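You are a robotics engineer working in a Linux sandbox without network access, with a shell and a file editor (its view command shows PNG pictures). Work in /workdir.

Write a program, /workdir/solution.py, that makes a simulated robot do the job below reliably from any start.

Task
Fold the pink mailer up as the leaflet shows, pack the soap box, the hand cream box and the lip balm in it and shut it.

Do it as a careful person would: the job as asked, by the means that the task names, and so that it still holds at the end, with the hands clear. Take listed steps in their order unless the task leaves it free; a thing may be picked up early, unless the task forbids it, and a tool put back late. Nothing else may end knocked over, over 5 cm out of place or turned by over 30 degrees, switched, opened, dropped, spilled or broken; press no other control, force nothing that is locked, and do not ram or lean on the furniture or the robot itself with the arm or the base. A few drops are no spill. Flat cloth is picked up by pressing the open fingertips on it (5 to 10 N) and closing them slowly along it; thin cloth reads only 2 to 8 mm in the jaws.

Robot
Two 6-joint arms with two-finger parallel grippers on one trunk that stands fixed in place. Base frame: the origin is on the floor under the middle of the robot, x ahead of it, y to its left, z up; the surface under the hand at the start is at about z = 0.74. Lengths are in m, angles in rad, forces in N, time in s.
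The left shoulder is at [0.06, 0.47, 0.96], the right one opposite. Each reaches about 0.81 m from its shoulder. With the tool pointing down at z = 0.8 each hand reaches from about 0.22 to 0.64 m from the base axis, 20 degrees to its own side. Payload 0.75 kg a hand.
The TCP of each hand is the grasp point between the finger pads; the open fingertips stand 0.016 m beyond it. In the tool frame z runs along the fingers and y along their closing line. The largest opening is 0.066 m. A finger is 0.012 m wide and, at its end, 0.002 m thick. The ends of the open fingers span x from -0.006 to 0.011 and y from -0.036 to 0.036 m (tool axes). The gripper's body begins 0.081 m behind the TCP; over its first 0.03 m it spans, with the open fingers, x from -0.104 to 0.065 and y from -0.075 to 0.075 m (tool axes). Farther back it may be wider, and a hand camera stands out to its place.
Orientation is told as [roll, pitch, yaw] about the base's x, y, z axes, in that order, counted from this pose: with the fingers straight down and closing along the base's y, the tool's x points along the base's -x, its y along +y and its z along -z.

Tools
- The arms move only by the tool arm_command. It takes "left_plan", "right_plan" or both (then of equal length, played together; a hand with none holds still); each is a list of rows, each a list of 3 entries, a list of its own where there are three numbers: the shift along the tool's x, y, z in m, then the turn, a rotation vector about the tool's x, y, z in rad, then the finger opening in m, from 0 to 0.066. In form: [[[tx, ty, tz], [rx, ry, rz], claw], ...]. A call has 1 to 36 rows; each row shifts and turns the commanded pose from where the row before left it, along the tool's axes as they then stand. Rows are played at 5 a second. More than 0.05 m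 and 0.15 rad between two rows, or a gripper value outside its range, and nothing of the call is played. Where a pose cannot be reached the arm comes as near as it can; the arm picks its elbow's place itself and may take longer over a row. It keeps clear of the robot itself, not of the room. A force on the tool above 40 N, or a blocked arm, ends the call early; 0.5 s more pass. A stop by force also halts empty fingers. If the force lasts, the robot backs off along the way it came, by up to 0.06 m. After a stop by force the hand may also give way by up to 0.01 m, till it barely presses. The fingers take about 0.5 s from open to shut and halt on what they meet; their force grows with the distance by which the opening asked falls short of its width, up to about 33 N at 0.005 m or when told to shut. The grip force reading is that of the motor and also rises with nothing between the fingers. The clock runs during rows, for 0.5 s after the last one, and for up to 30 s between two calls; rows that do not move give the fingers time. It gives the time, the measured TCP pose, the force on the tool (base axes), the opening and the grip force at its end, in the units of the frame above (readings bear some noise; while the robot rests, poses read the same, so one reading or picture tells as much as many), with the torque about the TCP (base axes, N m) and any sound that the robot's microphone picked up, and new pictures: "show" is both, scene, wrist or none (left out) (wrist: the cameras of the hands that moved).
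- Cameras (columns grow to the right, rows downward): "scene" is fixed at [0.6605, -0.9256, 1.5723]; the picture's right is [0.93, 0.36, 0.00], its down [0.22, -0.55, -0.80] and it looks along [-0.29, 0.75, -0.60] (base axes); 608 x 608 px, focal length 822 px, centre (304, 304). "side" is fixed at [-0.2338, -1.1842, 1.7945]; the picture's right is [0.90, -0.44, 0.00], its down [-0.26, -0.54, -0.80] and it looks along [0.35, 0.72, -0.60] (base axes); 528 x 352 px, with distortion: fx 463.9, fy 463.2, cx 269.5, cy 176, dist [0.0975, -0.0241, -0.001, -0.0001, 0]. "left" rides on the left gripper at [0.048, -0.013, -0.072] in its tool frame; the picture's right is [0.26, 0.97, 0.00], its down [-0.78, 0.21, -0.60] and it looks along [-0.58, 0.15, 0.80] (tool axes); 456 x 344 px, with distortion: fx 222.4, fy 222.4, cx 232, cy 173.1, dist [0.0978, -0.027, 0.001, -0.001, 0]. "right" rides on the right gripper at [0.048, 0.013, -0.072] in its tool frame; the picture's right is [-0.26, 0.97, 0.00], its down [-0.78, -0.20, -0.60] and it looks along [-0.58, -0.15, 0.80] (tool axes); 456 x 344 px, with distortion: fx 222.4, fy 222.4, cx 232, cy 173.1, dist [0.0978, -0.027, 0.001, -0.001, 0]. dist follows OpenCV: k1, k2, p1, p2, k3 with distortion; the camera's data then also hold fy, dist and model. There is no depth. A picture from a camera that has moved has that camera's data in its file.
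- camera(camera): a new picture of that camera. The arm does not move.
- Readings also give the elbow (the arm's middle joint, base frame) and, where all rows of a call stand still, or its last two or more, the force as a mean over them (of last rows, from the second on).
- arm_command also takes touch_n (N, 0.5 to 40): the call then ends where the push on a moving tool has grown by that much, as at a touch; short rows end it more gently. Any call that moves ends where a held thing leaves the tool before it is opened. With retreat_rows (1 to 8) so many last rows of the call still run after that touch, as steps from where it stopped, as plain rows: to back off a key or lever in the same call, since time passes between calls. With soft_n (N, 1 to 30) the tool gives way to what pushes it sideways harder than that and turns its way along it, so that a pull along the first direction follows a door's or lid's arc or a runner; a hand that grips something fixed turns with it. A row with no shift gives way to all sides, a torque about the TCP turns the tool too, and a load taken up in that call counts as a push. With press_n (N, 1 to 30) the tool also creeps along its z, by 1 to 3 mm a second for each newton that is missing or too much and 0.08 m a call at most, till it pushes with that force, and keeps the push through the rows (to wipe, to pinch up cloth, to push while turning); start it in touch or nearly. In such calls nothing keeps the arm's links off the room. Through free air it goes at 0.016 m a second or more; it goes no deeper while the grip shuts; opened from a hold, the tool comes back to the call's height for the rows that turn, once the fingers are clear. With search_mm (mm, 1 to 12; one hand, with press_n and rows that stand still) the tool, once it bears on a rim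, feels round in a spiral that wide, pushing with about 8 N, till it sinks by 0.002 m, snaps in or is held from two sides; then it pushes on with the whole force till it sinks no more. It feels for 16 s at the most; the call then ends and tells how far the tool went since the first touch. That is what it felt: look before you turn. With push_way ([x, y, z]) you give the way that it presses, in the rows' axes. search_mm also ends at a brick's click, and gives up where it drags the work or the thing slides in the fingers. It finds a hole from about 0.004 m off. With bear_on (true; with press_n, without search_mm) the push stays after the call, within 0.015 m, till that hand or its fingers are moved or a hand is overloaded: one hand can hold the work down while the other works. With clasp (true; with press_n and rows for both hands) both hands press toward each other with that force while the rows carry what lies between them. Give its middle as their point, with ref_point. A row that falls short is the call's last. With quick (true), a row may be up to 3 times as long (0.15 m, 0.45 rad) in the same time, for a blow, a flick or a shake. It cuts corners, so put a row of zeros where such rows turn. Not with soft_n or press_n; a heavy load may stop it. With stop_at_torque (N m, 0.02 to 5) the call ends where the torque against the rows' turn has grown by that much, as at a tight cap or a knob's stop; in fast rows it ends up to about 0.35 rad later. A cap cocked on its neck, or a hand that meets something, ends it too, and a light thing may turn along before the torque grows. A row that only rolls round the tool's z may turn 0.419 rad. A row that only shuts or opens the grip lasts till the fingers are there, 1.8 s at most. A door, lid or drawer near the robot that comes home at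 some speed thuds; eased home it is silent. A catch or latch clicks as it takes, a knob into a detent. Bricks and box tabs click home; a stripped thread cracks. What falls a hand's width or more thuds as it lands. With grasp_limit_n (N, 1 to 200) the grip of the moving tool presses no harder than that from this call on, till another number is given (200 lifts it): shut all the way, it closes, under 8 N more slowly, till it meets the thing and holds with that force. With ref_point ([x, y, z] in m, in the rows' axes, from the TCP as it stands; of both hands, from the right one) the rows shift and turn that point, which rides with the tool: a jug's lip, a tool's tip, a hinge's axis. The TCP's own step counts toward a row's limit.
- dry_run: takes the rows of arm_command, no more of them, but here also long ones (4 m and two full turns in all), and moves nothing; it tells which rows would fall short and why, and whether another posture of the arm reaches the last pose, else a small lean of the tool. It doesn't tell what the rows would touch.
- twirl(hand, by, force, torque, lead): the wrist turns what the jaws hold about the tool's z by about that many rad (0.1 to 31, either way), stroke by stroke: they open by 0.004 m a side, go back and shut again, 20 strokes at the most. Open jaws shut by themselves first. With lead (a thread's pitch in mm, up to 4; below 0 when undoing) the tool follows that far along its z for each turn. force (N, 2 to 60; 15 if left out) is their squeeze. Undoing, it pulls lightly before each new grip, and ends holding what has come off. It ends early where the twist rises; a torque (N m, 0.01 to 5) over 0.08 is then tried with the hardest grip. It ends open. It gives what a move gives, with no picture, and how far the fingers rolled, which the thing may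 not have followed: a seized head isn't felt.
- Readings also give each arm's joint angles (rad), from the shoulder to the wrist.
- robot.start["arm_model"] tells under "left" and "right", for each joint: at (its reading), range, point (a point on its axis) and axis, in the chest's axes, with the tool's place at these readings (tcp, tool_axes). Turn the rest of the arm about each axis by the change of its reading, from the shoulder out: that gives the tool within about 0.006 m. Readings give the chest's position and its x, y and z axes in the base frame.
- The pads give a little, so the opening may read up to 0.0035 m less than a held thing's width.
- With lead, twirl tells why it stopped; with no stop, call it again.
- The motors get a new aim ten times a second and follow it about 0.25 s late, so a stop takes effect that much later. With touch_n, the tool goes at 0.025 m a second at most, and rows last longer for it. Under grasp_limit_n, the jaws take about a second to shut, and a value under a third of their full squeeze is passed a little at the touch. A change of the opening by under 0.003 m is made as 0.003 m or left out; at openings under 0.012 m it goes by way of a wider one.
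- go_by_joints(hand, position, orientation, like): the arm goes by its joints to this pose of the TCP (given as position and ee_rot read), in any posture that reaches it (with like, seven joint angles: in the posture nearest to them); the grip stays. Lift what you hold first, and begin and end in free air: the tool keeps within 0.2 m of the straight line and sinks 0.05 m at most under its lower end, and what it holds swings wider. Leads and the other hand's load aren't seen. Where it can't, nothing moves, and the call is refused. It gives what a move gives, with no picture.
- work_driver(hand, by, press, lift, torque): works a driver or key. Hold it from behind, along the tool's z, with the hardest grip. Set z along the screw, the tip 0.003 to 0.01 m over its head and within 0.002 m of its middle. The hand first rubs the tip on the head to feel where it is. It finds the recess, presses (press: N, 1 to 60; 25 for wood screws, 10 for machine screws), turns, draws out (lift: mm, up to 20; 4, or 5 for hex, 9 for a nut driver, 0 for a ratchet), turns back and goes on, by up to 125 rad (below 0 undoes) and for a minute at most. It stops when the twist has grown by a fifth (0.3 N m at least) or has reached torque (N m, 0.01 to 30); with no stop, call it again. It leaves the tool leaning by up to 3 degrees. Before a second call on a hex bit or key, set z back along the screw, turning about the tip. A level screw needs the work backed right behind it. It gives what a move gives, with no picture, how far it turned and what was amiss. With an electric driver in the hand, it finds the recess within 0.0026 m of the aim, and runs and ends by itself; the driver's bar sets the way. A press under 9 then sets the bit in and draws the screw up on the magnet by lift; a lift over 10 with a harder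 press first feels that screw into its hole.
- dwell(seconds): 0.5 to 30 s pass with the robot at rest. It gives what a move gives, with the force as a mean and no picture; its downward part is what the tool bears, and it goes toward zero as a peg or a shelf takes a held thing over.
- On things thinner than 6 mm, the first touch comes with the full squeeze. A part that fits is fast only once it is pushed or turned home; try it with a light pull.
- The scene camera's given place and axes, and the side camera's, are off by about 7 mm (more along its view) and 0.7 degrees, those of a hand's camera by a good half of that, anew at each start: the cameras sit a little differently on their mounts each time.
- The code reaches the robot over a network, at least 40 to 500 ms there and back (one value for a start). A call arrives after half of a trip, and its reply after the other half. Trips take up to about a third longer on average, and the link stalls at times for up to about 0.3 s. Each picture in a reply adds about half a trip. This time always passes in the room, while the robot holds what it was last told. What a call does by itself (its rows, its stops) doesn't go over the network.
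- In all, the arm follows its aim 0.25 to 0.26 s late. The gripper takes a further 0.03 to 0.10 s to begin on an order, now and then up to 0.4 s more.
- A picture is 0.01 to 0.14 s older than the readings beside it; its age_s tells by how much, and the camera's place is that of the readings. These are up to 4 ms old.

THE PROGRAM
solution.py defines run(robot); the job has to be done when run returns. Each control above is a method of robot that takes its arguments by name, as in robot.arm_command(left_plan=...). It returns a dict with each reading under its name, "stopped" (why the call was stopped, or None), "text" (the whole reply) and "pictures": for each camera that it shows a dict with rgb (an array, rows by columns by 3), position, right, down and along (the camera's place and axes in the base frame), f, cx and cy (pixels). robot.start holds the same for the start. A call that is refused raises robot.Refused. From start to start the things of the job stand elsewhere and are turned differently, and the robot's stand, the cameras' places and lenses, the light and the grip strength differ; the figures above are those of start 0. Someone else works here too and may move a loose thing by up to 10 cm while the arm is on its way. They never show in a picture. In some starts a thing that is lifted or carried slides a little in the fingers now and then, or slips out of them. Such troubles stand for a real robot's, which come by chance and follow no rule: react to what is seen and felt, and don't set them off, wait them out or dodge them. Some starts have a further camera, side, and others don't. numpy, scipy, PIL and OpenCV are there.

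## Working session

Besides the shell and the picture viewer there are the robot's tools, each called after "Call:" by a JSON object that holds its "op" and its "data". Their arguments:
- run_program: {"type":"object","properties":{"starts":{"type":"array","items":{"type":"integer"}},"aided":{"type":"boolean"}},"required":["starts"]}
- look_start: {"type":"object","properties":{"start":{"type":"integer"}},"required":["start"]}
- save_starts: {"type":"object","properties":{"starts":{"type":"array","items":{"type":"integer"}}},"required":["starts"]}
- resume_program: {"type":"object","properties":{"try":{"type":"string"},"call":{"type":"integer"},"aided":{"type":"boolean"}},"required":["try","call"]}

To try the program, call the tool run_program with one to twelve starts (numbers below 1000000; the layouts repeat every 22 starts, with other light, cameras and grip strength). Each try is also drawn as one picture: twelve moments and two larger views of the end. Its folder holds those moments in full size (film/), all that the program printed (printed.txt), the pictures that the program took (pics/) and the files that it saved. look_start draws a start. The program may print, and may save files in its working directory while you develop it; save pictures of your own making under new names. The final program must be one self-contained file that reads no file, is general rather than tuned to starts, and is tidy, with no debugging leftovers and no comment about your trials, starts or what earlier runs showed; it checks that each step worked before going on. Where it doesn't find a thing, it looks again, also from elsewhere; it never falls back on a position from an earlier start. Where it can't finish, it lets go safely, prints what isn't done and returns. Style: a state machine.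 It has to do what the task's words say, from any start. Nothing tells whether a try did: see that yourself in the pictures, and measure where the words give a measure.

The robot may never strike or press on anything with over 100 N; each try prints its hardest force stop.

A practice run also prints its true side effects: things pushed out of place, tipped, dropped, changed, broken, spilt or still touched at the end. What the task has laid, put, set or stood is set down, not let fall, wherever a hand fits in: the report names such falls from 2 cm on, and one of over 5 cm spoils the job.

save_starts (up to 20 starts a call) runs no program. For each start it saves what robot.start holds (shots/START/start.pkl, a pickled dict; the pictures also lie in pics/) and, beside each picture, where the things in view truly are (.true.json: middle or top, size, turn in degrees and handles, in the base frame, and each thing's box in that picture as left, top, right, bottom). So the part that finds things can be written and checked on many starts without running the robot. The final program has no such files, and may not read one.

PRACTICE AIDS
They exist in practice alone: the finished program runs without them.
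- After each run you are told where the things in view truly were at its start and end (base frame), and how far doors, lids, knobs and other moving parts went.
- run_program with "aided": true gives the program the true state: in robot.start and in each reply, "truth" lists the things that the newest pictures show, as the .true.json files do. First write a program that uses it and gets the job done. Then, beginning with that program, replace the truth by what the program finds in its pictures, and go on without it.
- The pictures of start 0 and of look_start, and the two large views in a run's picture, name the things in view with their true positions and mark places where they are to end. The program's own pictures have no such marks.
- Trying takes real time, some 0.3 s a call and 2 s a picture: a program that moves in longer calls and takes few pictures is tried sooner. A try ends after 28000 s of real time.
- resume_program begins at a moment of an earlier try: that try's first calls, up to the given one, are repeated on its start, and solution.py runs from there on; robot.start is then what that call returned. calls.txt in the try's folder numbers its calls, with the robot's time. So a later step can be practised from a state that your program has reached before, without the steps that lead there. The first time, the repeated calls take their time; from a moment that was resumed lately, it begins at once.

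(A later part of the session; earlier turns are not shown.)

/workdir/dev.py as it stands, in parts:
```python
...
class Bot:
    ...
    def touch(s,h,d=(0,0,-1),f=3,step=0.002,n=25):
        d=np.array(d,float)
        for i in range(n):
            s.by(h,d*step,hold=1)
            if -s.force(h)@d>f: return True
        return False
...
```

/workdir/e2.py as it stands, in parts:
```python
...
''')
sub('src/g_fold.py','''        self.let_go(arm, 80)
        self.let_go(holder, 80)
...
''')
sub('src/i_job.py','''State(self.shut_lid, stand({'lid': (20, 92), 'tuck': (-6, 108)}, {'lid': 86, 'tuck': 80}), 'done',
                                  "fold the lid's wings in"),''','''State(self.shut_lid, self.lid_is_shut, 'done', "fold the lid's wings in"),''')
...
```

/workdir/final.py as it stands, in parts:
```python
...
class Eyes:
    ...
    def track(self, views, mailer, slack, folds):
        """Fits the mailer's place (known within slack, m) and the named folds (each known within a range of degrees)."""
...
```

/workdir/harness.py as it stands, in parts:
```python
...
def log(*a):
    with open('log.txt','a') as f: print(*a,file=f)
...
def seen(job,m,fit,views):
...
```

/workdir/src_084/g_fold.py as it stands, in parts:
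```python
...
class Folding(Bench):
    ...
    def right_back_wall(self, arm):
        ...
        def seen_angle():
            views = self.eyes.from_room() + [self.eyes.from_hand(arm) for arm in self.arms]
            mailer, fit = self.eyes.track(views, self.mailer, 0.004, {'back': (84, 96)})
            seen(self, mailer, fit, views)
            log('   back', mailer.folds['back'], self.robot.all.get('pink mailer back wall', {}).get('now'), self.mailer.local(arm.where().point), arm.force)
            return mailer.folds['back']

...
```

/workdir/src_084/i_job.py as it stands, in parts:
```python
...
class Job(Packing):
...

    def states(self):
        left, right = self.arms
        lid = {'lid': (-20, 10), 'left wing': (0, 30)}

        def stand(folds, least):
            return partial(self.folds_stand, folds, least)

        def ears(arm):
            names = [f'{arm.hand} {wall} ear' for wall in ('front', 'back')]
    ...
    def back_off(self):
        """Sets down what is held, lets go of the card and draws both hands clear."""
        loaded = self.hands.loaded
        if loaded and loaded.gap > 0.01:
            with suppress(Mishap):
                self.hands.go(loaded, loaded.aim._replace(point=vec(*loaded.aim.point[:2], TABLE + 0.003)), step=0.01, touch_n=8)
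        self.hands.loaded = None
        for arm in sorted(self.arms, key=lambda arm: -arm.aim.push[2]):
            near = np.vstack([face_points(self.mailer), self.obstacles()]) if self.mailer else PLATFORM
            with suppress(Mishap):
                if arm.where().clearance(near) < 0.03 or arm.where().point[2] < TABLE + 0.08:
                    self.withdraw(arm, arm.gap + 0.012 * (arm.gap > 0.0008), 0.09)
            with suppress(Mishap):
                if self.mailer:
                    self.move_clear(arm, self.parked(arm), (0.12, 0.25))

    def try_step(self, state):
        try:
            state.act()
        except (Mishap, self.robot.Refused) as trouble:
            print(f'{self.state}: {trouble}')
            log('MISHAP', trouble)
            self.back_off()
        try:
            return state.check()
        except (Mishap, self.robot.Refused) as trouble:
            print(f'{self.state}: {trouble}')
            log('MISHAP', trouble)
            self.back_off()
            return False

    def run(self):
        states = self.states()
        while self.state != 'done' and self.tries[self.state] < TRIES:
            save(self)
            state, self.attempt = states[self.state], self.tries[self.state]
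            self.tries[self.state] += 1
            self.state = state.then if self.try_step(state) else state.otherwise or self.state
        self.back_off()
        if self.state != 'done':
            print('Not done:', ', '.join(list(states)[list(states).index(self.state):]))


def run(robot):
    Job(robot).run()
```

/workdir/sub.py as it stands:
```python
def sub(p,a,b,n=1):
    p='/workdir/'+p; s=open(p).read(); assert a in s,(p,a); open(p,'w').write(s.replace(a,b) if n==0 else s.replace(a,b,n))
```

```bash
cd /workdir && cat build.py src/a_head.py src/e_eyes.py; sed -n 76,260p src/c_vision.py; sed -n 110,140p src/b_model.py
```

```text
"""python build.py -> lib.py (dev) and final.py (self-contained)"""
import glob,re,ast
files=sorted(glob.glob('/workdir/src/[a-z]_*.py'))
join=lambda fs:'\n\n\n'.join(open(f).read().rstrip('\n') for f in fs)+'\n'
open('/workdir/lib.py','w').write(join(files))
text='\n'.join(l for l in join(files[:-1]).split('\n') if not re.match(r'\s*(st|truth|save|log|seen|seen_items|wlog)\(',l))
ast.parse(text); open('/workdir/final.py','w').write(text)
import re
from collections import Counter
from contextlib import suppress
from functools import partial
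from itertools import islice, product
from typing import Callable, NamedTuple

import cv2
import numpy as np
from scipy import ndimage
from scipy.optimize import least_squares
from scipy.spatial import KDTree
from scipy.spatial.transform import Rotation

TABLE = 0.74
SHOULDER = (0.06, 0.47)
SIDE = {'left': 1, 'right': -1}
DOWN = np.diag([-1.0, 1.0, -1.0])


def vec(*values):
    return np.array(values, float)


def unit(a):
    return np.asarray(a, float) / np.linalg.norm(a)


def turn(rotvec):
    return cv2.Rodrigues(np.asarray(rotvec, float))[0]


def rotvec_of(matrix):
    return Rotation.from_matrix(matrix).as_rotvec()


def rx(degrees):
    return turn(vec(np.radians(degrees), 0, 0))


def ry(degrees):
    return turn(vec(0, np.radians(degrees), 0))


def rz(degrees):
    return turn(vec(0, 0, np.radians(degrees)))
# ---------------------------------------------------------------- looking

PLAY = np.radians([0.15, 0.2, 0.2, 0.7, 0.5, 0.5])


class Eyes:
    """Takes pictures and keeps the cameras' true poses."""

    def __init__(self, robot, hands):
        self.robot, self.hands = robot, hands
        self.room = {name: None for name in ('scene', 'side') if name in robot.start['pictures']}
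        self.in_tool = {}
        for arm in hands.left, hands.right:
            tcp, axes, _ = arm.forward(arm.joints)
            position, camera = View(robot.start['pictures'][arm.hand]).given
            self.in_tool[arm] = (position - tcp) @ axes, axes.T @ camera

    def from_room(self):
        views = []
        for name, pose in self.room.items():
            views.append(View(self.robot.camera(camera=name)['pictures'][name]))
            views[-1].name, views[-1].arm, views[-1].pose = name, None, pose or views[-1].given
        return views

    def from_hand(self, arm):
        reply = self.robot.camera(camera=arm.hand)
        view = View(reply['pictures'][arm.hand])
        tcp, axes, _ = arm.forward(arm.joints)
        view.name, view.arm, view.joints, view.gap = arm.hand, arm, arm.joints, arm.gap
        view.in_tool = (view.given[0] - tcp) @ axes, axes.T @ view.given[1]
        view.pose = self.hand_camera(view, arm.offsets)
        return view

    @staticmethod
    def hand_camera(view, offsets):
        tcp, axes, _ = view.arm.forward(view.joints + offsets)
        position, turned = nudged(view.in_tool, view.arm.mount)
        return tcp + axes @ position, axes @ turned

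    def calibrate(self, views, blank):
        """Measures the errors of arms and cameras against the flat blank. Gives the blank's place, or None."""
        arms = self.hands.left, self.hands.right
        for arm in arms:
            mount = fit_mount([view for view in views if view.arm is arm])
            if mount is None:
                return None
            arm.mount = mount
        measured = []
        for view in views:
            rough = self.hand_camera(view, view.arm.offsets) if view.arm else view.given
            sigmas = [0.012] * 3 + [0.05 if view.arm else 0.015] * 3
            reaches = (40, 30, 24, 16, 10, 6, 4, 3) if view.arm else (20, 14, 10, 6, 4, 3)
            fit = refine([view], lambda p: (blank, [nudged(rough, p)]), sigmas, reaches)
            if fit.share > 0.6 and fit.agree > 60:
                if view.arm:
                    tcp, _, jacobian = view.arm.forward(view.joints)
                    jacobian[:3] += np.cross(jacobian[3:].T, rough[0] - tcp).T
                    spread = (jacobian * PLAY ** 2) @ jacobian.T + np.diag([0.0007] * 3 + [0.002] * 3) ** 2
                else:
                    spread = np.diag([0.008] * 3 + [0.012] * 3) ** 2
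                whiten = np.linalg.inv(np.linalg.cholesky(fit.covariance + spread))
                measured.append((view, nudged(rough, fit.values), whiten))
        if any(sum(view.arm is arm for view, _, _ in measured) < 3 for arm in arms):
            return None

        def carried(pose, change):
            return blank.origin + vec(*change[:2], 0) + rz(change[2]) @ (pose[0] - blank.origin), rz(change[2]) @ pose[1]

        def residuals(x):
            offsets = dict(zip(arms, (x[3:9], x[9:15])))
            out = [x[3:] / np.radians(2)]
            for view, pose, whiten in measured:
                model = self.hand_camera(view, offsets[view.arm]) if view.arm else view.given
                seen = carried(pose, x)
                out.append(whiten @ np.r_[model[0] - seen[0], rotvec_of(model[1] @ seen[1].T)])
            for arm in arms:
                joints = np.mean([view.joints for view in views if view.arm is arm], axis=0)
                out.append(arm.forward(joints)[2][:3] @ offsets[arm] / 0.006)
            return np.concatenate(out)

        x = least_squares(residuals, np.zeros(15), loss='soft_l1', f_scale=2, x_scale='jac').x
        for arm, offsets in zip(arms, (x[3:9], x[9:15])):
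            arm.calibrated = offsets
            arm.set_offsets(offsets)
        self.room.update({view.name: carried(pose, x) for view, pose, _ in measured if not view.arm})
        return blank.moved(*x[:3])

    def track(self, views, mailer, slack, folds):
        """Fits the mailer's place (known within slack, m) and the named folds (each known within a range of degrees)."""
        folds = folds or {}
        first = 3 + len(folds)
        for name, (low, high) in folds.items():
            if high - low > 30:
                guesses = [mailer.folded({name: angle}) for angle in np.arange(low, high + 1, 6.0)]
                mailer = max(guesses, key=lambda guess: overlap(views, guess) - abs(guess.folds[name] - mailer.folds[name]))

        def state_of(p):
            changes = p[first:].reshape(-1, 6)
            poses = [self.hand_camera(view, view.arm.calibrated + change) if view.arm else nudged(view.pose, change)
                     for view, change in zip(views, changes)]
            return mailer.moved(*p[:3]).folded({name: mailer.folds[name] + d for name, d in zip(folds, p[3:])}), poses

        sigmas = [slack, slack, slack * 400] + [min(10, (high - low) / 2) for low, high in folds.values()]
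        for view in views:
            sigmas += list(PLAY) if view.arm else [0.001] * 6 if self.room[view.name] else [0.008] * 6
        fit = refine(views, state_of, sigmas, (30, 22, 16, 10, 6, 4, 3))
        return state_of(fit.values)[0], fit

    def adopt(self, views, fit):
        """Takes over what a fit of track says about the errors of the arms in their present postures."""
        for view, change in zip(views, fit.values[-6 * len(views):].reshape(-1, 6)):
            if view.arm and fit.share > 0.6:
                view.arm.set_offsets(view.arm.calibrated + change)
                view.pose = self.hand_camera(view, view.arm.offsets)


def nudged(pose, change):
    return pose[0] + change[:3], turn(change[3:6]) @ pose[1]


def find_steps(view, tint, blind, pixels, normals, reach):
    """Along each normal, the nearest place where the tint falls away. Gives which were found, and their pixels."""
    steps = np.arange(-reach - 4, reach + 4.1)
    line = pixels[:, None] + steps[:, None] * normals[:, None]
    values, hidden = sample(tint, line), (sample(blind, line) > 0.5) | ~view.inside(line)

    def mean(profile, shifts):
        return sum(profile[:, 4 + k:len(steps) - 4 + k] for k in shifts) / len(shifts)

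    drop = mean(values, (-3, -2, -1)) - mean(values, (1, 2, 3))
    usable = (mean(hidden * 1.0, (-4, -3, 3, 4)) == 0) & (drop > 0.45)
    score = np.where(usable, drop - 0.3 * np.abs(steps[4:-4]) / max(reach, 6), -1)
    best, rows = score.argmax(1), np.arange(len(pixels))
    window = values[rows[:, None], best[:, None] + np.arange(1, 8)]
    high, low = window[:, :2].mean(1), window[:, -2:].mean(1)
    share = np.clip((window - low[:, None]) / np.maximum(high - low, 0.2)[:, None], 0, 1)
    return score[rows, best] > 0, pixels + (steps[best + 4] + share.sum(1) - 3.5)[:, None] * normals


def robust_step(residuals, p, sigmas, reach):
    """One Gauss-Newton step on residuals in pixels, with Gaussian priors about zero.

    Gives the new parameters, their covariance and the number of residuals that agree with them.
    """
    r = residuals(p)
    jacobian = np.stack([(residuals(p + step * 0.01) - r) / 0.01 for step in np.diag(sigmas)], 1)
    move = np.zeros(len(p))
    for scale in (reach / 2, reach / 3, reach / 4, reach / 5):
        weights = 0.3 / (1 + ((r + jacobian @ move) / max(scale, 0.8)) ** 2) ** 2 / max(scale, 1)
        normal = jacobian.T @ (jacobian * weights[:, None]) + np.eye(len(p))
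        move = -np.linalg.solve(normal, jacobian.T @ (weights * r) + p / sigmas)
    agree = int((np.abs(r + jacobian @ move) < 1.5).sum())
    return p + move * sigmas, np.linalg.inv(normal) * np.outer(sigmas, sigmas), agree


def match_outline(view, thing, pose, reach):
    """Pairs the silhouette of a thing with the picture's edges.

    Gives the indices of the rim points, their outward normals, the pixels found and the number of points in sight.
    """
    plates, points = thing.plates(), rim_points(thing)
    pixels, normals = view.normals(points, np.vstack([plate.ways @ R.T for plate, R, _ in plates]), pose)
    across = pixels[:, None] + vec(-3, -1, 1, 3)[:, None] * normals[:, None]
    cover = sample(view.silhouette(plates, pose, 2), (across + 0.5) * 2 - 0.5) > 0.5
    outward = cover[:, :2].all(1) & ~cover[:, 2:].any(1)
    inward = cover[:, 2:].all(1) & ~cover[:, :2].any(1)
    normals[inward] *= -1
    index = np.flatnonzero((outward | inward) & view.inside(pixels, 4) & ((points - pose[0]) @ pose[1][:, 2] > 0.02))
    if len(index) == 0:
        return index, normals[index], pixels[index], 0
    found, edges = find_steps(view, view.tints[thing.name], view.dark, pixels[index], normals[index], reach)
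    in_sight = int((sample(view.dark, across[index]) < 0.5).all(1).sum())
    return index[found], normals[index][found], edges[found], in_sight


class Fit(NamedTuple):
    values: np.ndarray
    covariance: np.ndarray
    agree: int      # points of the silhouette that lie on an edge
    share: float    # their share of those in sight


def refine(views, state_of, sigmas, reaches=(24, 16, 10, 6, 4, 3)):
    """Fits parameters so that a thing's silhouette meets the pictures'.

    state_of(parameters) gives the thing and one camera pose for each view.
    """
    sigmas = np.asarray(sigmas, float)
    fit = Fit(np.zeros(len(sigmas)), np.diag(sigmas ** 2), 0, 0.0)
    for reach in reaches:
        thing, poses = state_of(fit.values)
        matches = [match_outline(view, thing, pose, reach) for view, pose in zip(views, poses)]

        def residuals(p):
            model, cameras = state_of(p)
            points = rim_points(model)
            return np.concatenate([((view.project(points[index], pose) - edges) * normals).sum(1)
                                   for view, pose, (index, normals, edges, _) in zip(views, cameras, matches)])

        if sum(len(match[0]) for match in matches) >= 8:
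            values, covariance, agree = robust_step(residuals, fit.values, sigmas, reach)
            fit = Fit(values, covariance, agree, agree / max(sum(match[3] for match in matches), 1))
    return fit


def overlap(views, thing):
    """How well a thing's silhouette covers its colour in the views, and nothing else."""
    return sum(((2 * view.tints[thing.name] - 1) * ~view.dark)[view.silhouette(thing.plates()) > 0].sum() for view in views)


def fit_mount(views):
    """How a hand camera sits off its given pose (tool frame), from the outline of the fingertips; None if unseen."""
    lines = (((18.6, 8.8, -20), (11.5, -1.4, 11), 14), ((7, 0, 16), (1.2, 0, 16), 6), ((-1.3, 0, 13), (-6.9, 0, -20), 14))
    ways = np.vstack([[-s * unit(np.subtract(b, a) * vec(1, s, 1))] * n for s in (1, -1) for a, b, n in lines])
    finger = np.vstack([np.linspace(a, b, n) for a, b, n in lines]) / 1000

    def outline(view, p):
        play = p[6:].reshape(-1, 2)[views.index(view)]
        points = [(finger + vec(0, view.gap / 2 + shift, 0)) * (1, s, 1) for s, shift in zip((1, -1), play)]
        return view.normals(np.vstack(points), ways, nudged(view.in_tool, p))

    sigmas = np.r_[0.003, 0.003, 0.004, 0.007, 0.007, 0.007, [0.0007] * 2 * len(views)]
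    values, agree = np.zeros(len(sigmas)), 0
    for reach in (24, 18, 12, 8, 5, 3):
        lines_seen = [outline(view, values) for view in views]
        steps = [find_steps(view, np.clip((0.6 - view.bright) / 0.45, 0, 1), view.bright < 0, *line, reach)
                 for view, line in zip(views, lines_seen)]

        def residuals(p):
            return np.concatenate([((outline(view, p)[0] - edges) * normals).sum(1)[found]
                                   for view, (_, normals), (found, edges) in zip(views, lines_seen, steps)])

        values, _, agree = robust_step(residuals, values, sigmas, reach)
    log('   mount', round(agree / len(ways) / len(views), 2), values[:6] * [1e3, 1e3, 1e3, 57, 57, 57], values[6:] * 1e3)
    return values[:6] if agree > 0.4 * len(ways) * len(views) else None


def search_table(views, lying, yaws, cell, hidden=()):
    """Likely places of a flat thing, the best first: where its top covers its colour in the views, with none around.

    lying(x, y, yaw) makes the thing.
    """
    plate, _, centre = lying(0, 0, 0).plates()[0]
    x, y = np.meshgrid(np.arange(0.0, 0.8, cell), np.arange(-0.6, 0.6, cell), indexing='ij')
    grid = np.stack([x, y, np.full_like(x, centre[2] + plate.half[2])], -1)
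    votes, voters = np.zeros_like(x), np.zeros_like(x)
    for view in views:
        pixels, tint = view.project(grid), view.tints[lying(0, 0, 0).name]
        blind = view.dark | view.surroundings & (tint < 0.8) | cv2.dilate(view.silhouette(hidden), np.ones((5, 5))).astype(bool)
        in_sight = view.inside(pixels) * (1 - sample(blind, pixels))
        votes += (2 * sample(tint, pixels) - 1) * in_sight
        voters += in_sight
    reach = int(np.linalg.norm(rim_points(lying(0, 0, 0))[:, :2], axis=1).max() / cell) + 7
    evidence = np.pad(votes / np.maximum(voters, 1), reach).astype(np.float32)
    best, best_yaw = np.full_like(x, -1), np.zeros_like(x)
    for yaw in yaws:
        shape = np.zeros((2 * reach + 1, 2 * reach + 1), np.uint8)
        for plate, R, t in lying(0, 0, yaw).plates():
            cv2.fillPoly(shape, [np.round((plate.outline @ R.T + t)[:, 1::-1] / cell + reach).astype(np.int32)], 1)
        around = cv2.dilate(shape, np.ones((13, 13))) - shape
        inner = cv2.matchTemplate(evidence, (shape / shape.sum()).astype(np.float32), cv2.TM_CCORR)
        outer = cv2.matchTemplate(np.maximum(evidence, 0), (around / around.sum()).astype(np.float32), cv2.TM_CCORR)
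        best_yaw[inner - outer > best] = yaw
        best = np.maximum(best, inner - outer)
    best[np.hypot(x - SHOULDER[0], np.abs(y) - SHOULDER[1]) > 0.73] = -1
    while best.max() > 0.1:
        peak = np.unravel_index(best.argmax(), best.shape)
        log('   peak', round(best[peak], 2))
        yield lying(x[peak], y[peak], best_yaw[peak])
        best[np.hypot(x - x[peak], y - y[peak]) < 0.05] = -1


def search_blank(views):
    return next(search_table(views, Mailer, range(-180, 180, 3), 0.005), None)


def search_mailer(views, mailer):
    """Places near the given one at which the mailer, folded as it is, would lie on its colour in the views."""
    points, scores = face_points(mailer)[::4] - mailer.origin, {}
    shifts = np.array(list(product(np.arange(-0.12, 0.121, 0.015), np.arange(-0.12, 0.121, 0.015), [0])))
    for yaw in range(-48, 49, 8):
        total = 0
        for view in views:
            pixels = view.project(mailer.origin + shifts[:, None] + points @ rz(yaw).T)
            total += np.mean(sample((view.tints['mailer'] - 0.6) * ~view.dark, pixels) * view.inside(pixels), axis=1)
        scores[(*shifts[total.argmax(), :2], yaw)] = total.max()
    return [mailer.moved(*move) for move in sorted(scores, key=scores.get, reverse=True)[:3]]


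def shifted_between(before, after, blank):
    """Whether the blank has moved between two pictures of a fixed camera."""
    places = []
    for view in before, after:
        fit = refine([view], lambda p: (blank.moved(*p), [view.given]), [0.02, 0.02, 6])
        places.append(np.r_[fit.values / (0.004, 0.004, 1.5), fit.share / 0.25])
    log('   shift', *places)
    return np.abs(places[0] - places[1]).max() > 1


    def lying(cls, name, x, y, yaw, floor=0.0):
        return cls(name, vec(x, y, TABLE + floor + SHAPES[name].half[2]), rz(yaw))

    @property
    def round(self):
        return len(SHAPES[self.name].outline) > 4

    @property
    def width(self):
        return np.ptp(SHAPES[self.name].outline[:, 1])

    @property
    def yaw(self):
        return np.degrees(np.arctan2(self.axes[1, 0], self.axes[0, 0]))

    def plates(self):
        return [(SHAPES[self.name], self.axes, self.centre)]


def rim_points(thing):
    return np.vstack([plate.rim @ R.T + t for plate, R, t in thing.plates()])


def face_points(thing):
    return np.vstack([plate.face @ R.T + t for plate, R, t in thing.plates()])
```

```bash
cd /workdir && cat > /tmp/e.py <<'EOF'
import sys; sys.path.insert(0,'/workdir')
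from sub import sub
J='src/i_job.py'; G='src/g_fold.py'
s=open('src/a_head.py').read()
open('src/a_head.py','w').write('''"""Folds the pink mailer as its leaflet shows, packs the soap, the hand cream and the lip balm in it, and shuts it.

The job is a state machine (Job.states): each state does one step and then looks whether it worked. A model of the
mailer, with an angle for each crease, is fitted to the pictures, and all moves are planned on that model. The arms
are soft and read a little wrong, so their errors are measured against the flat blank first, and forces are exerted
by leading the command beyond the touch.
"""
'''+s)
s=open(J).read()
a=s.index('    def try_step'); b=s.index('    def run(self)')
s=s[:a]+'''    def guarded(self, action):
        """Gives the action's result; after a mishap it backs off instead."""
        try:
            return action()
        except self.troubles as trouble:
            print(f'{self.state}: {trouble}')
            log('MISHAP', trouble)
            self.back_off()
            return None

'''+s[b:]
s=s.replace('''            self.state = state.then if self.try_step(state) else''','''            self.guarded(state.act)
            self.state = state.then if self.guarded(state.check) else''').replace('suppress(Mishap)','suppress(*self.troubles)')
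s=s.replace('''    def states(self):''','''    @property
    def troubles(self):
        return Mishap, self.robot.Refused, np.linalg.LinAlgError

    def states(self):''')
open(J,'w').write(s)
sub(G,'''            mailer, fit = self.eyes.track(views, self.mailer, 0.004, {'back': (84, 96)})
            seen(self, mailer, fit, views)
''','''            mailer, _ = self.eyes.track(views, self.mailer, 0.004, {'back': (84, 96)})
            seen(self, mailer, _, views)
''')
EOF
python /tmp/e.py; python build.py; cat > lint.py <<'EOF'
import ast,re,collections
src=open('final.py').read(); t=ast.parse(src)
words=collections.Counter([n.id for n in ast.walk(t) if isinstance(n,ast.Name) and isinstance(n.ctx,ast.Load)]+[n.attr for n in ast.walk(t) if isinstance(n,ast.Attribute) and isinstance(n.ctx,ast.Load)])
import builtins
defined=set(dir(builtins))
for n in ast.walk(t):
    if isinstance(n,(ast.FunctionDef,ast.ClassDef)):
        defined.add(n.name)
        if not words[n.name] and not n.name.startswith('__'): print('unused def',n.name)
    if isinstance(n,(ast.Import,ast.ImportFrom)):
        for a in n.names:
            defined.add(a.asname or a.name)
            if not words[a.asname or a.name]: print('unused import',a.name)
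    if isinstance(n,ast.Name) and isinstance(n.ctx,ast.Store): defined.add(n.id)
    if isinstance(n,ast.arg): defined.add(n.arg)
    if isinstance(n,ast.Attribute) and isinstance(n.ctx,ast.Store) and not words[n.attr]: print('unused attr',n.attr)
    if isinstance(n,ast.FunctionDef):
        st={x.id for x in ast.walk(n) if isinstance(x,ast.Name) and isinstance(x.ctx,ast.Store)}|{a.arg for a in n.args.args}
        ld={x.id for x in ast.walk(n) if isinstance(x,ast.Name) and isinstance(x.ctx,ast.Load)}
        u=st-ld-{'_','self','cls'}
        if u: print('unused in',n.name,u)
for n in t.body:
    if isinstance(n,ast.Assign):
        for x in ast.walk(n.targets[0]):
            if isinstance(x,ast.Name) and not words[x.id]: print('unused const',x.id)
print('undefined',{n.id for n in ast.walk(t) if isinstance(n,ast.Name)}-defined)
L=src.split('\n'); print(len(L),'lines; >130:',sum(len(l)>130 for l in L),'max',max(map(len,L)))
EOF
python lint.py; cp final.py solution.py
```

```text
undefined {'trouble'}
1910 lines; >130: 42 max 161
```

Call:
{"op": "run_program", "data": {"starts": [100,103,105,106,107,111,114,118,120,113]}}

```text
start 100: the program ran to its end; ended at 1288 s after 720 calls; force stops 0; side effects: none; picture: runs/085_start100/film.png
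truly, at the start (base frame, m): pink mailer middle [0.341, -0.007, 0.741], turned -80.0 degrees; soap box middle [0.501, -0.214, 0.748], turned 25.0 degrees; pink mailer inside top [0.345, -0.006, 0.743], turned -80.0 degrees; hand cream box middle [0.282, -0.346, 0.748], turned 126.0 degrees; lip balm middle [0.559, 0.326, 0.748], turned -83.0 degrees; pink mailer right inner wall middle [0.375, -0.203, 0.741], turned to 0.0 degrees (shut 90.0, open 0.0); pink mailer right wall top middle [0.369, -0.169, 0.741], turned to 0.0 degrees (shut 90.0, open 0.0); pink mailer right outer wall middle [0.363, -0.135, 0.741], turned to -0.0 degrees (shut 90.0, open 0.0); caddy handle middle [0.375, -0.405, 0.812], turned 180.0 degrees; pink mailer right front ear middle [0.276, -0.14, 0.741], turned to -0.0 degrees (shut 90.0, open 0.0); pink mailer right back ear middle [0.447, -0.11, 0.741], turned to 0.0 degrees (shut 90.0, open 0.0); pink mailer left outer wall middle [0.319, 0.121, 0.741], turned to -0.0 degrees (shut 90.0, open 0.0); pink mailer left back ear middle [0.406, 0.126, 0.741], turned to 0.0 degrees (shut 90.0, open 0.0); pink mailer left wall top middle [0.313, 0.155, 0.741], turned to 0.0 degrees (shut 90.0, open 0.0); pink mailer left front ear middle [0.235, 0.096, 0.741], turned to -0.0 degrees (shut 90.0, open 0.0); pink mailer back wall middle [0.428, 0.008, 0.741], turned to -0.0 degrees (shut 90.0, open 0.0)
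truly, at the end (base frame, m): caddy handle middle [0.375, -0.405, 0.812], turned 180.0 degrees; pink mailer left wall top middle [0.403, 0.118, 0.804], turned to 92.1 degrees (shut 90.0, open 0.0); pink mailer left outer wall middle [0.403, 0.121, 0.773], turned to 89.6 degrees (shut 90.0, open 0.0); purple cap middle [0.345, -0.485, 0.754], turned 180.0 degrees; pink mailer left lid wing middle [0.404, 0.11, 0.779], turned to 89.0 degrees (shut 90.0, open 0.0); pink mailer left inner wall middle [0.403, 0.114, 0.773], turned to 87.3 degrees (shut 90.0, open 0.0); orange bottle middle [0.455, -0.465, 0.782], turned -90.0 degrees; pink mailer right wall top middle [0.4, -0.072, 0.804], turned to 94.9 degrees (shut 90.0, open 0.0); pink mailer right outer wall middle [0.4, -0.076, 0.773], turned to 89.6 degrees (shut 90.0, open 0.0); pink mailer right lid wing middle [0.401, -0.065, 0.779], turned to 88.0 degrees (shut 90.0, open 0.0); pink mailer right inner wall middle [0.4, -0.069, 0.773], turned to 85.4 degrees (shut 90.0, open 0.0); green cap middle [0.345, -0.555, 0.754], turned 180.0 degrees; purple bottle middle [0.455, -0.54, 0.782], turned -90.0 degrees; pink mailer lid middle [0.402, 0.023, 0.802], turned to 91.3 degrees (shut 90.0, open 0.0); pink mailer front wall middle [0.344, 0.024, 0.773], turned to 89.2 degrees (shut 90.0, open 0.0); pink mailer back wall middle [0.457, 0.022, 0.773], turned to 91.1 degrees (shut 90.0, open 0.0)
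truly, parts that move: pink mailer right inner wall turns from 90 (shut) to 0 (open) degrees: 0 at the start, -0.1 to 107.3 on the way, 85.4 at the end; pink mailer right wall top turns from 90 (shut) to 0 (open) degrees: 0 at the start, -0.7 to 94.9 on the way, 94.9 at the end; pink mailer right outer wall turns from 90 (shut) to 0 (open) degrees: -0 at the start, -0 to 90.4 on the way, 89.6 at the end; pink mailer right front ear turns from 90 (shut) to 0 (open) degrees: -0 at the start, -24.1 to 146.2 on the way, 89.5 at the end; pink mailer right back ear turns from 90 (shut) to 0 (open) degrees: 0 at the start, -7.4 to 127.8 on the way, 89.5 at the end; pink mailer left outer wall turns from 90 (shut) to 0 (open) degrees: -0 at the start, -0.6 to 90.4 on the way, 89.6 at the end; pink mailer left back ear turns from 90 (shut) to 0 (open) degrees: 0 at the start, -9.7 to 135 on the way, 89.5 at the end; pink mailer left wall top turns from 90 (shut) to 0 (open) degrees: 0 at the start, -0.3 to 99.2 on the way, 92.1 at the end

start 103: the program ran to its end; ended at 2111 s after 973 calls; force stops 0; side effects: none; picture: runs/085_start103/film.png
truly, at the start (base frame, m): pink mailer middle [0.332, 0.022, 0.741], turned -100.0 degrees; soap box middle [0.489, -0.23, 0.748], turned -61.0 degrees; pink mailer inside top [0.336, 0.021, 0.743], turned -100.0 degrees; hand cream box middle [0.32, -0.329, 0.748], turned 170.0 degrees; lip balm middle [0.343, 0.357, 0.748], turned -38.0 degrees; pink mailer right inner wall middle [0.297, -0.174, 0.741], turned to 0.0 degrees (shut 90.0, open 0.0); pink mailer right back ear middle [0.396, -0.112, 0.741], turned to 0.0 degrees (shut 90.0, open 0.0); pink mailer right wall top middle [0.303,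 -0.141, 0.741], turned to 0.0 degrees (shut 90.0, open 0.0); pink mailer right outer wall middle [0.309, -0.106, 0.741], turned to -0.0 degrees (shut 90.0, open 0.0); caddy handle middle [0.325, -0.405, 0.812], turned 180.0 degrees; pink mailer right lid wing middle [0.485, -0.118, 0.741], turned to 0.0 degrees (shut 90.0, open 0.0); pink mailer right front ear middle [0.226, -0.081, 0.741], turned to -0.0 degrees (shut 90.0, open 0.0); pink mailer back wall middle [0.419, 0.006, 0.741], turned to -0.0 degrees (shut 90.0, open 0.0); pink mailer front wall middle [0.246, 0.037, 0.741], turned to 0.0 degrees (shut 90.0, open 0.0); pink mailer lid middle [0.504, -0.01, 0.741], turned to -0.0 degrees (shut 90.0, open 0.0); pink mailer left front ear middle [0.269, 0.155, 0.741], turned to -0.0 degrees (shut 90.0, open 0.0)
truly, at the end (base frame, m): pink mailer middle [0.435, 0.019, 0.741], turned -109.0 degrees; caddy handle middle [0.325, -0.405, 0.812], turned 180.0 degrees; orange bottle middle [0.405, -0.465, 0.782], turned -90.0 degrees; purple cap middle [0.295, -0.485, 0.754], turned 180.0 degrees; pink mailer left wall top middle [0.466, 0.109, 0.805], turned to 88.1 degrees (shut 90.0, open 0.0); pink mailer right wall top middle [0.403, -0.071, 0.804], turned to 94.8 degrees (shut 90.0, open 0.0); pink mailer tuck flap middle [0.366, 0.043, 0.832], turned to 43.3 degrees (shut 90.0, open 0.0); pink mailer left lid wing middle [0.459, 0.103, 0.802], turned to 88.5 degrees (shut 90.0, open 0.0); pink mailer right lid wing middle [0.401, -0.062, 0.802], turned to 88.4 degrees (shut 90.0, open 0.0); pink mailer right outer wall middle [0.402, -0.074, 0.773], turned to 89.6 degrees (shut 90.0, open 0.0); pink mailer left outer wall middle [0.467, 0.112, 0.773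], turned to 89.6 degrees (shut 90.0, open 0.0); purple bottle middle [0.405, -0.54, 0.782], turned -90.0 degrees; green cap middle [0.295, -0.555, 0.754], turned 180.0 degrees; pink mailer front wall middle [0.382, 0.037, 0.773], turned to 91.1 degrees (shut 90.0, open 0.0); pink mailer lid middle [0.438, 0.017, 0.824], turned to 68.1 degrees (shut 90.0, open 0.0); green bottle middle [0.405, -0.615, 0.782], turned -90.0 degrees
truly, parts that move: pink mailer right inner wall turns from 90 (shut) to 0 (open) degrees: 0 at the start, -0.1 to 107.2 on the way, 84.8 at the end; pink mailer right back ear turns from 90 (shut) to 0 (open) degrees: 0 at the start, -1 to 135.9 on the way, 89.5 at the end; pink mailer right wall top turns from 90 (shut) to 0 (open) degrees: 0 at the start, -0.8 to 95.1 on the way, 94.8 at the end; pink mailer right outer wall turns from 90 (shut) to 0 (open) degrees: -0 at the start, -0 to 90.4 on the way, 89.6 at the end; pink mailer right lid wing turns from 90 (shut) to 0 (open) degrees: 0 at the start, 0 to 89.8 on the way, 88.4 at the end; pink mailer right front ear turns from 90 (shut) to 0 (open) degrees: -0 at the start, -25.2 to 147.7 on the way, 89.5 at the end; pink mailer back wall turns from 90 (shut) to 0 (open) degrees: -0 at the start, -0 to 114.6 on the way, 91.2 at the end; pink mailer front wall turns from 90 (shut) to 0 (open) degrees: 0 at the start, 0 to 147.1 on the way, 91.1 at the end
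pack the lip balm: the fingers missed the lip balm
fold the lid's wings in: a hand cannot get there
Not done: fold the lid's wings in, shut the lid

start 105: the program ran to its end; ended at 1360 s after 771 calls; force stops 0; side effects: none; picture: runs/085_start105/film.png
truly, at the start (base frame, m): pink mailer middle [0.278, 0.0, 0.741], turned -70.0 degrees; soap box middle [0.438, -0.354, 0.748], turned -117.0 degrees; pink mailer inside top [0.282, 0.001, 0.743], turned -70.0 degrees; hand cream box middle [0.286, -0.289, 0.748], turned -147.0 degrees; lip balm middle [0.531, 0.343, 0.748], turned 126.0 degrees; pink mailer left back ear middle [0.318, 0.142, 0.741], turned to 0.0 degrees (shut 90.0, open 0.0); pink mailer back wall middle [0.361, 0.03, 0.741], turned to -0.0 degrees (shut 90.0, open 0.0); pink mailer left lid wing middle [0.404, 0.164, 0.741], turned to 0.0 degrees (shut 90.0, open 0.0); pink mailer left outer wall middle [0.233, 0.122, 0.741], turned to -0.0 degrees (shut 90.0, open 0.0); pink mailer lid middle [0.442, 0.06, 0.741], turned to -0.0 degrees (shut 90.0, open 0.0); pink mailer left wall top middle [0.221, 0.154, 0.741], turned to 0.0 degrees (shut 90.0, open 0.0); pink mailer left inner wall middle [0.209, 0.186, 0.741], turned to 0.0 degrees (shut 90.0, open 0.0); caddy handle middle [0.325, -0.455, 0.812], turned 180.0 degrees; pink mailer right inner wall middle [0.347, -0.187, 0.741], turned to 0.0 degrees (shut 90.0, open 0.0); pink mailer left front ear middle [0.155, 0.082, 0.741], turned to -0.0 degrees (shut 90.0, open 0.0); pink mailer tuck flap middle [0.519, 0.089, 0.741], turned to -0.0 degrees (shut 90.0, open 0.0)
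truly, at the end (base frame, m): caddy handle middle [0.325, -0.455, 0.812], turned 180.0 degrees; pink mailer left wall top middle [0.403, 0.111, 0.804], turned to 93.9 degrees (shut 90.0, open 0.0); pink mailer left outer wall middle [0.402, 0.114, 0.773], turned to 89.6 degrees (shut 90.0, open 0.0); pink mailer right wall top middle [0.41, -0.079, 0.804], turned to 94.9 degrees (shut 90.0, open 0.0); pink mailer left lid wing middle [0.404, 0.103, 0.779], turned to 89.0 degrees (shut 90.0, open 0.0); pink mailer left inner wall middle [0.403, 0.107, 0.773], turned to 85.5 degrees (shut 90.0, open 0.0); orange bottle middle [0.405, -0.515, 0.782], turned -90.0 degrees; pink mailer right outer wall middle [0.41, -0.083, 0.773], turned to 89.6 degrees (shut 90.0, open 0.0); pink mailer right lid wing middle [0.411, -0.072, 0.779], turned to 88.6 degrees (shut 90.0, open 0.0); pink mailer right inner wall middle [0.41, -0.076, 0.773], turned to 84.9 degrees (shut 90.0, open 0.0); purple cap middle [0.295, -0.535, 0.754], turned 180.0 degrees; pink mailer lid middle [0.407, 0.016, 0.802], turned to 91.5 degrees (shut 90.0, open 0.0); pink mailer front wall middle [0.349, 0.014, 0.773], turned to 89.4 degrees (shut 90.0, open 0.0); purple bottle middle [0.405, -0.59, 0.782], turned -90.0 degrees; green cap middle [0.295, -0.605, 0.754], turned 180.0 degrees; pink mailer back wall middle [0.462, 0.018, 0.773], turned to 90.9 degrees (shut 90.0, open 0.0)
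truly, parts that move: pink mailer left back ear turns from 90 (shut) to 0 (open) degrees: 0 at the start, -8.4 to 137.9 on the way, 89.5 at the end; pink mailer back wall turns from 90 (shut) to 0 (open) degrees: -0 at the start, -0 to 115.7 on the way, 90.9 at the end; pink mailer left lid wing turns from 90 (shut) to 0 (open) degrees: 0 at the start, -0.2 to 92.4 on the way, 89 at the end; pink mailer left outer wall turns from 90 (shut) to 0 (open) degrees: -0 at the start, -1.5 to 90.4 on the way, 89.6 at the end; pink mailer lid turns from 90 (shut) to 0 (open) degrees: -0 at the start, -21.3 to 91.5 on the way, 91.5 at the end; pink mailer left wall top turns from 90 (shut) to 0 (open) degrees: 0 at the start, -0.2 to 99.2 on the way, 93.9 at the end; pink mailer left inner wall turns from 90 (shut) to 0 (open) degrees: 0 at the start, 0 to 108.1 on the way, 85.5 at the end; pink mailer right inner wall turns from 90 (shut) to 0 (open) degrees: 0 at the start, -0.1 to 107.4 on the way, 84.9 at the end
pack the soap box: the fingers missed the soap box
fold the lid's wings in: a hand cannot get there

start 106: the program ran to its end; ended at 2060 s after 979 calls; force stops 0; side effects: none; picture: runs/085_start106/film.png
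truly, at the start (base frame, m): pink mailer middle [0.243, -0.075, 0.741], turned -98.0 degrees; soap box middle [0.47, -0.339, 0.748], turned -57.0 degrees; pink mailer inside top [0.247, -0.075, 0.743], turned -98.0 degrees; hand cream box middle [0.363, -0.316, 0.748], turned 87.0 degrees; lip balm middle [0.425, 0.203, 0.748], turned -38.0 degrees; caddy handle middle [0.325, -0.455, 0.812], turned 180.0 degrees; orange bottle middle [0.405, -0.515, 0.782], turned -90.0 degrees; pink mailer left outer wall middle [0.261, 0.054, 0.741], turned to -0.0 degrees (shut 90.0, open 0.0); pink mailer left back ear middle [0.345, 0.033, 0.741], turned to 0.0 degrees (shut 90.0, open 0.0); pink mailer back wall middle [0.331, -0.086, 0.741], turned to -0.0 degrees (shut 90.0, open 0.0); pink mailer left wall top middle [0.265, 0.089, 0.741], turned to 0.0 degrees (shut 90.0, open 0.0); pink mailer left front ear middle [0.173, 0.055, 0.741], turned to -0.0 degrees (shut 90.0, open 0.0); pink mailer left inner wall middle [0.27, 0.122, 0.741], turned to 0.0 degrees (shut 90.0, open 0.0); purple bottle middle [0.405, -0.59, 0.782], turned -90.0 degrees; pink mailer front wall middle [0.156, -0.063, 0.741], turned to -0.0 degrees (shut 90.0, open 0.0); pink mailer left lid wing middle [0.431, 0.011, 0.741], turned to 0.0 degrees (shut 90.0, open 0.0)
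truly, at the end (base frame, m): pink mailer middle [0.421, 0.015, 0.741], turned -108.0 degrees; caddy handle middle [0.325, -0.455, 0.812], turned 180.0 degrees; pink mailer left wall top middle [0.451, 0.106, 0.804], turned to 93.3 degrees (shut 90.0, open 0.0); pink mailer right wall top middle [0.392, -0.075, 0.804], turned to 94.7 degrees (shut 90.0, open 0.0); pink mailer left lid wing middle [0.444, 0.1, 0.802], turned to 88.5 degrees (shut 90.0, open 0.0); pink mailer tuck flap middle [0.351, 0.038, 0.835], turned to 35.9 degrees (shut 90.0, open 0.0); pink mailer right lid wing middle [0.39, -0.067, 0.802], turned to 88.3 degrees (shut 90.0, open 0.0); orange bottle middle [0.405, -0.515, 0.782], turned -90.0 degrees; pink mailer left outer wall middle [0.452, 0.109, 0.773], turned to 89.6 degrees (shut 90.0, open 0.0); pink mailer right outer wall middle [0.391, -0.078, 0.773], turned to 89.6 degrees (shut 90.0, open 0.0); purple cap middle [0.295, -0.535, 0.754], turned 180.0 degrees; pink mailer front wall middle [0.368, 0.033, 0.773], turned to 91.0 degrees (shut 90.0, open 0.0); pink mailer lid middle [0.425, 0.014, 0.824], turned to 69.0 degrees (shut 90.0, open 0.0); purple bottle middle [0.405, -0.59, 0.782], turned -90.0 degrees; green cap middle [0.295, -0.605, 0.754], turned 180.0 degrees; pink mailer back wall middle [0.475, -0.002, 0.773], turned to 90.7 degrees (shut 90.0, open 0.0)
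truly, parts that move: pink mailer left outer wall turns from 90 (shut) to 0 (open) degrees: -0 at the start, -4.3 to 90.4 on the way, 89.6 at the end; pink mailer left back ear turns from 90 (shut) to 0 (open) degrees: 0 at the start, -9.4 to 139 on the way, 89.5 at the end; pink mailer back wall turns from 90 (shut) to 0 (open) degrees: -0 at the start, -0 to 123.3 on the way, 90.7 at the end; pink mailer left wall top turns from 90 (shut) to 0 (open) degrees: 0 at the start, -0.2 to 99.3 on the way, 93.3 at the end; pink mailer left front ear turns from 90 (shut) to 0 (open) degrees: -0 at the start, -27.8 to 149.2 on the way, 89.5 at the end; pink mailer left inner wall turns from 90 (shut) to 0 (open) degrees: 0 at the start, 0 to 105 on the way, 85.9 at the end; pink mailer front wall turns from 90 (shut) to 0 (open) degrees: -0 at the start, -0 to 148.2 on the way, 91 at the end; pink mailer left lid wing turns from 90 (shut) to 0 (open) degrees: 0 at the start, -0.7 to 95.2 on the way, 88.5 at the end
fold the lid's wings in: a hand cannot get there
Not done: fold the lid's wings in, shut the lid

start 107: the program ran to its end; ended at 1259 s after 699 calls; force stops 0; side effects: none; picture: runs/085_start107/film.png
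truly, at the start (base frame, m): pink mailer middle [0.346, 0.015, 0.741], turned -102.0 degrees; soap box middle [0.335, -0.309, 0.748], turned 0.0 degrees; pink mailer inside top [0.35, 0.014, 0.743], turned -102.0 degrees; hand cream box middle [0.629, -0.304, 0.748], turned 140.0 degrees; lip balm middle [0.446, 0.354, 0.748], turned -1.0 degrees; pink mailer left outer wall middle [0.372, 0.142, 0.741], turned to -0.0 degrees (shut 90.0, open 0.0); pink mailer left front ear middle [0.285, 0.15, 0.741], turned to -0.0 degrees (shut 90.0, open 0.0); pink mailer left wall top middle [0.379, 0.176, 0.741], turned to 0.0 degrees (shut 90.0, open 0.0); pink mailer right inner wall middle [0.306, -0.18, 0.741], turned to 0.0 degrees (shut 90.0, open 0.0); pink mailer right wall top middle [0.313, -0.147, 0.741], turned to 0.0 degrees (shut 90.0, open 0.0); pink mailer left inner wall middle [0.386, 0.21, 0.741], turned to 0.0 degrees (shut 90.0, open 0.0); pink mailer right back ear middle [0.407, -0.12, 0.741], turned to 0.0 degrees (shut 90.0, open 0.0); pink mailer right outer wall middle [0.32, -0.112, 0.741], turned to -0.0 degrees (shut 90.0, open 0.0); pink mailer front wall middle [0.26, 0.033, 0.741], turned to 0.0 degrees (shut 90.0, open 0.0); pink mailer left back ear middle [0.455, 0.115, 0.741], turned to 0.0 degrees (shut 90.0, open 0.0); caddy handle middle [0.425, -0.455, 0.812], turned 180.0 degrees
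truly, at the end (base frame, m): caddy handle middle [0.425, -0.455, 0.812], turned 180.0 degrees; pink mailer left wall top middle [0.413, 0.115, 0.804], turned to 90.9 degrees (shut 90.0, open 0.0); pink mailer left outer wall middle [0.413, 0.118, 0.773], turned to 89.6 degrees (shut 90.0, open 0.0); pink mailer left lid wing middle [0.414, 0.107, 0.779], turned to 89.0 degrees (shut 90.0, open 0.0); pink mailer left inner wall middle [0.413, 0.111, 0.773], turned to 88.4 degrees (shut 90.0, open 0.0); pink mailer right wall top middle [0.414, -0.076, 0.805], turned to 79.1 degrees (shut 90.0, open 0.0); pink mailer right outer wall middle [0.414, -0.079, 0.773], turned to 89.7 degrees (shut 90.0, open 0.0); pink mailer right inner wall middle [0.414, -0.072, 0.775], turned to 100.7 degrees (shut 90.0, open 0.0); pink mailer right lid wing middle [0.415, -0.068, 0.779], turned to 88.5 degrees (shut 90.0, open 0.0); purple cap middle [0.395, -0.535, 0.754], turned 180.0 degrees; pink mailer lid middle [0.414, 0.02, 0.802], turned to 91.3 degrees (shut 90.0, open 0.0); orange bottle middle [0.505, -0.515, 0.782], turned -90.0 degrees; pink mailer front wall middle [0.357, 0.019, 0.773], turned to 89.2 degrees (shut 90.0, open 0.0); pink mailer back wall middle [0.47, 0.02, 0.773], turned to 91.1 degrees (shut 90.0, open 0.0); green cap middle [0.395, -0.605, 0.754], turned 180.0 degrees; purple bottle middle [0.505, -0.59, 0.782], turned -90.0 degrees
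truly, parts that move: pink mailer left outer wall turns from 90 (shut) to 0 (open) degrees: -0 at the start, -6 to 90.4 on the way, 89.6 at the end; pink mailer left front ear turns from 90 (shut) to 0 (open) degrees: -0 at the start, -21.5 to 139.1 on the way, 89.5 at the end; pink mailer left wall top turns from 90 (shut) to 0 (open) degrees: 0 at the start, -0.1 to 98.9 on the way, 90.9 at the end; pink mailer right inner wall turns from 90 (shut) to 0 (open) degrees: 0 at the start, 0 to 125.7 on the way, 100.7 at the end; pink mailer right wall top turns from 90 (shut) to 0 (open) degrees: 0 at the start, -0.8 to 79.7 on the way, 79.1 at the end; pink mailer left inner wall turns from 90 (shut) to 0 (open) degrees: 0 at the start, 0 to 108.5 on the way, 88.4 at the end; pink mailer right back ear turns from 90 (shut) to 0 (open) degrees: 0 at the start, -8.9 to 132.9 on the way, 89.5 at the end; pink mailer right outer wall turns from 90 (shut) to 0 (open) degrees: -0 at the start, -0 to 90.5 on the way, 89.7 at the end

start 111: the program ran to its end; ended at 1405 s after 698 calls; force stops 0; side effects: none; picture: runs/085_start111/film.png
truly, at the start (base frame, m): pink mailer middle [0.324, 0.023, 0.741], turned -86.0 degrees; soap box middle [0.33, -0.261, 0.748], turned -8.0 degrees; pink mailer inside top [0.328, 0.023, 0.743], turned -86.0 degrees; hand cream box middle [0.449, -0.359, 0.748], turned -97.0 degrees; lip balm middle [0.584, 0.282, 0.748], turned -57.0 degrees; pink mailer right inner wall middle [0.339, -0.176, 0.741], turned to 0.0 degrees (shut 90.0, open 0.0); pink mailer right wall top middle [0.336, -0.142, 0.741], turned to 0.0 degrees (shut 90.0, open 0.0); pink mailer right outer wall middle [0.334, -0.107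, 0.741], turned to -0.0 degrees (shut 90.0, open 0.0); pink mailer right back ear middle [0.42, -0.091, 0.741], turned to 0.0 degrees (shut 90.0, open 0.0); pink mailer right front ear middle [0.247, -0.104, 0.741], turned to -0.0 degrees (shut 90.0, open 0.0); pink mailer right lid wing middle [0.507, -0.074, 0.741], turned to 0.0 degrees (shut 90.0, open 0.0); pink mailer front wall middle [0.237, 0.016, 0.741], turned to 0.0 degrees (shut 90.0, open 0.0); caddy handle middle [0.375, -0.455, 0.812], turned 180.0 degrees; pink mailer left front ear middle [0.229, 0.136, 0.741], turned to -0.0 degrees (shut 90.0, open 0.0); pink mailer left outer wall middle [0.315, 0.152, 0.741], turned to -0.0 degrees (shut 90.0, open 0.0); pink mailer back wall middle [0.412, 0.029, 0.741], turned to -0.0 degrees (shut 90.0, open 0.0)
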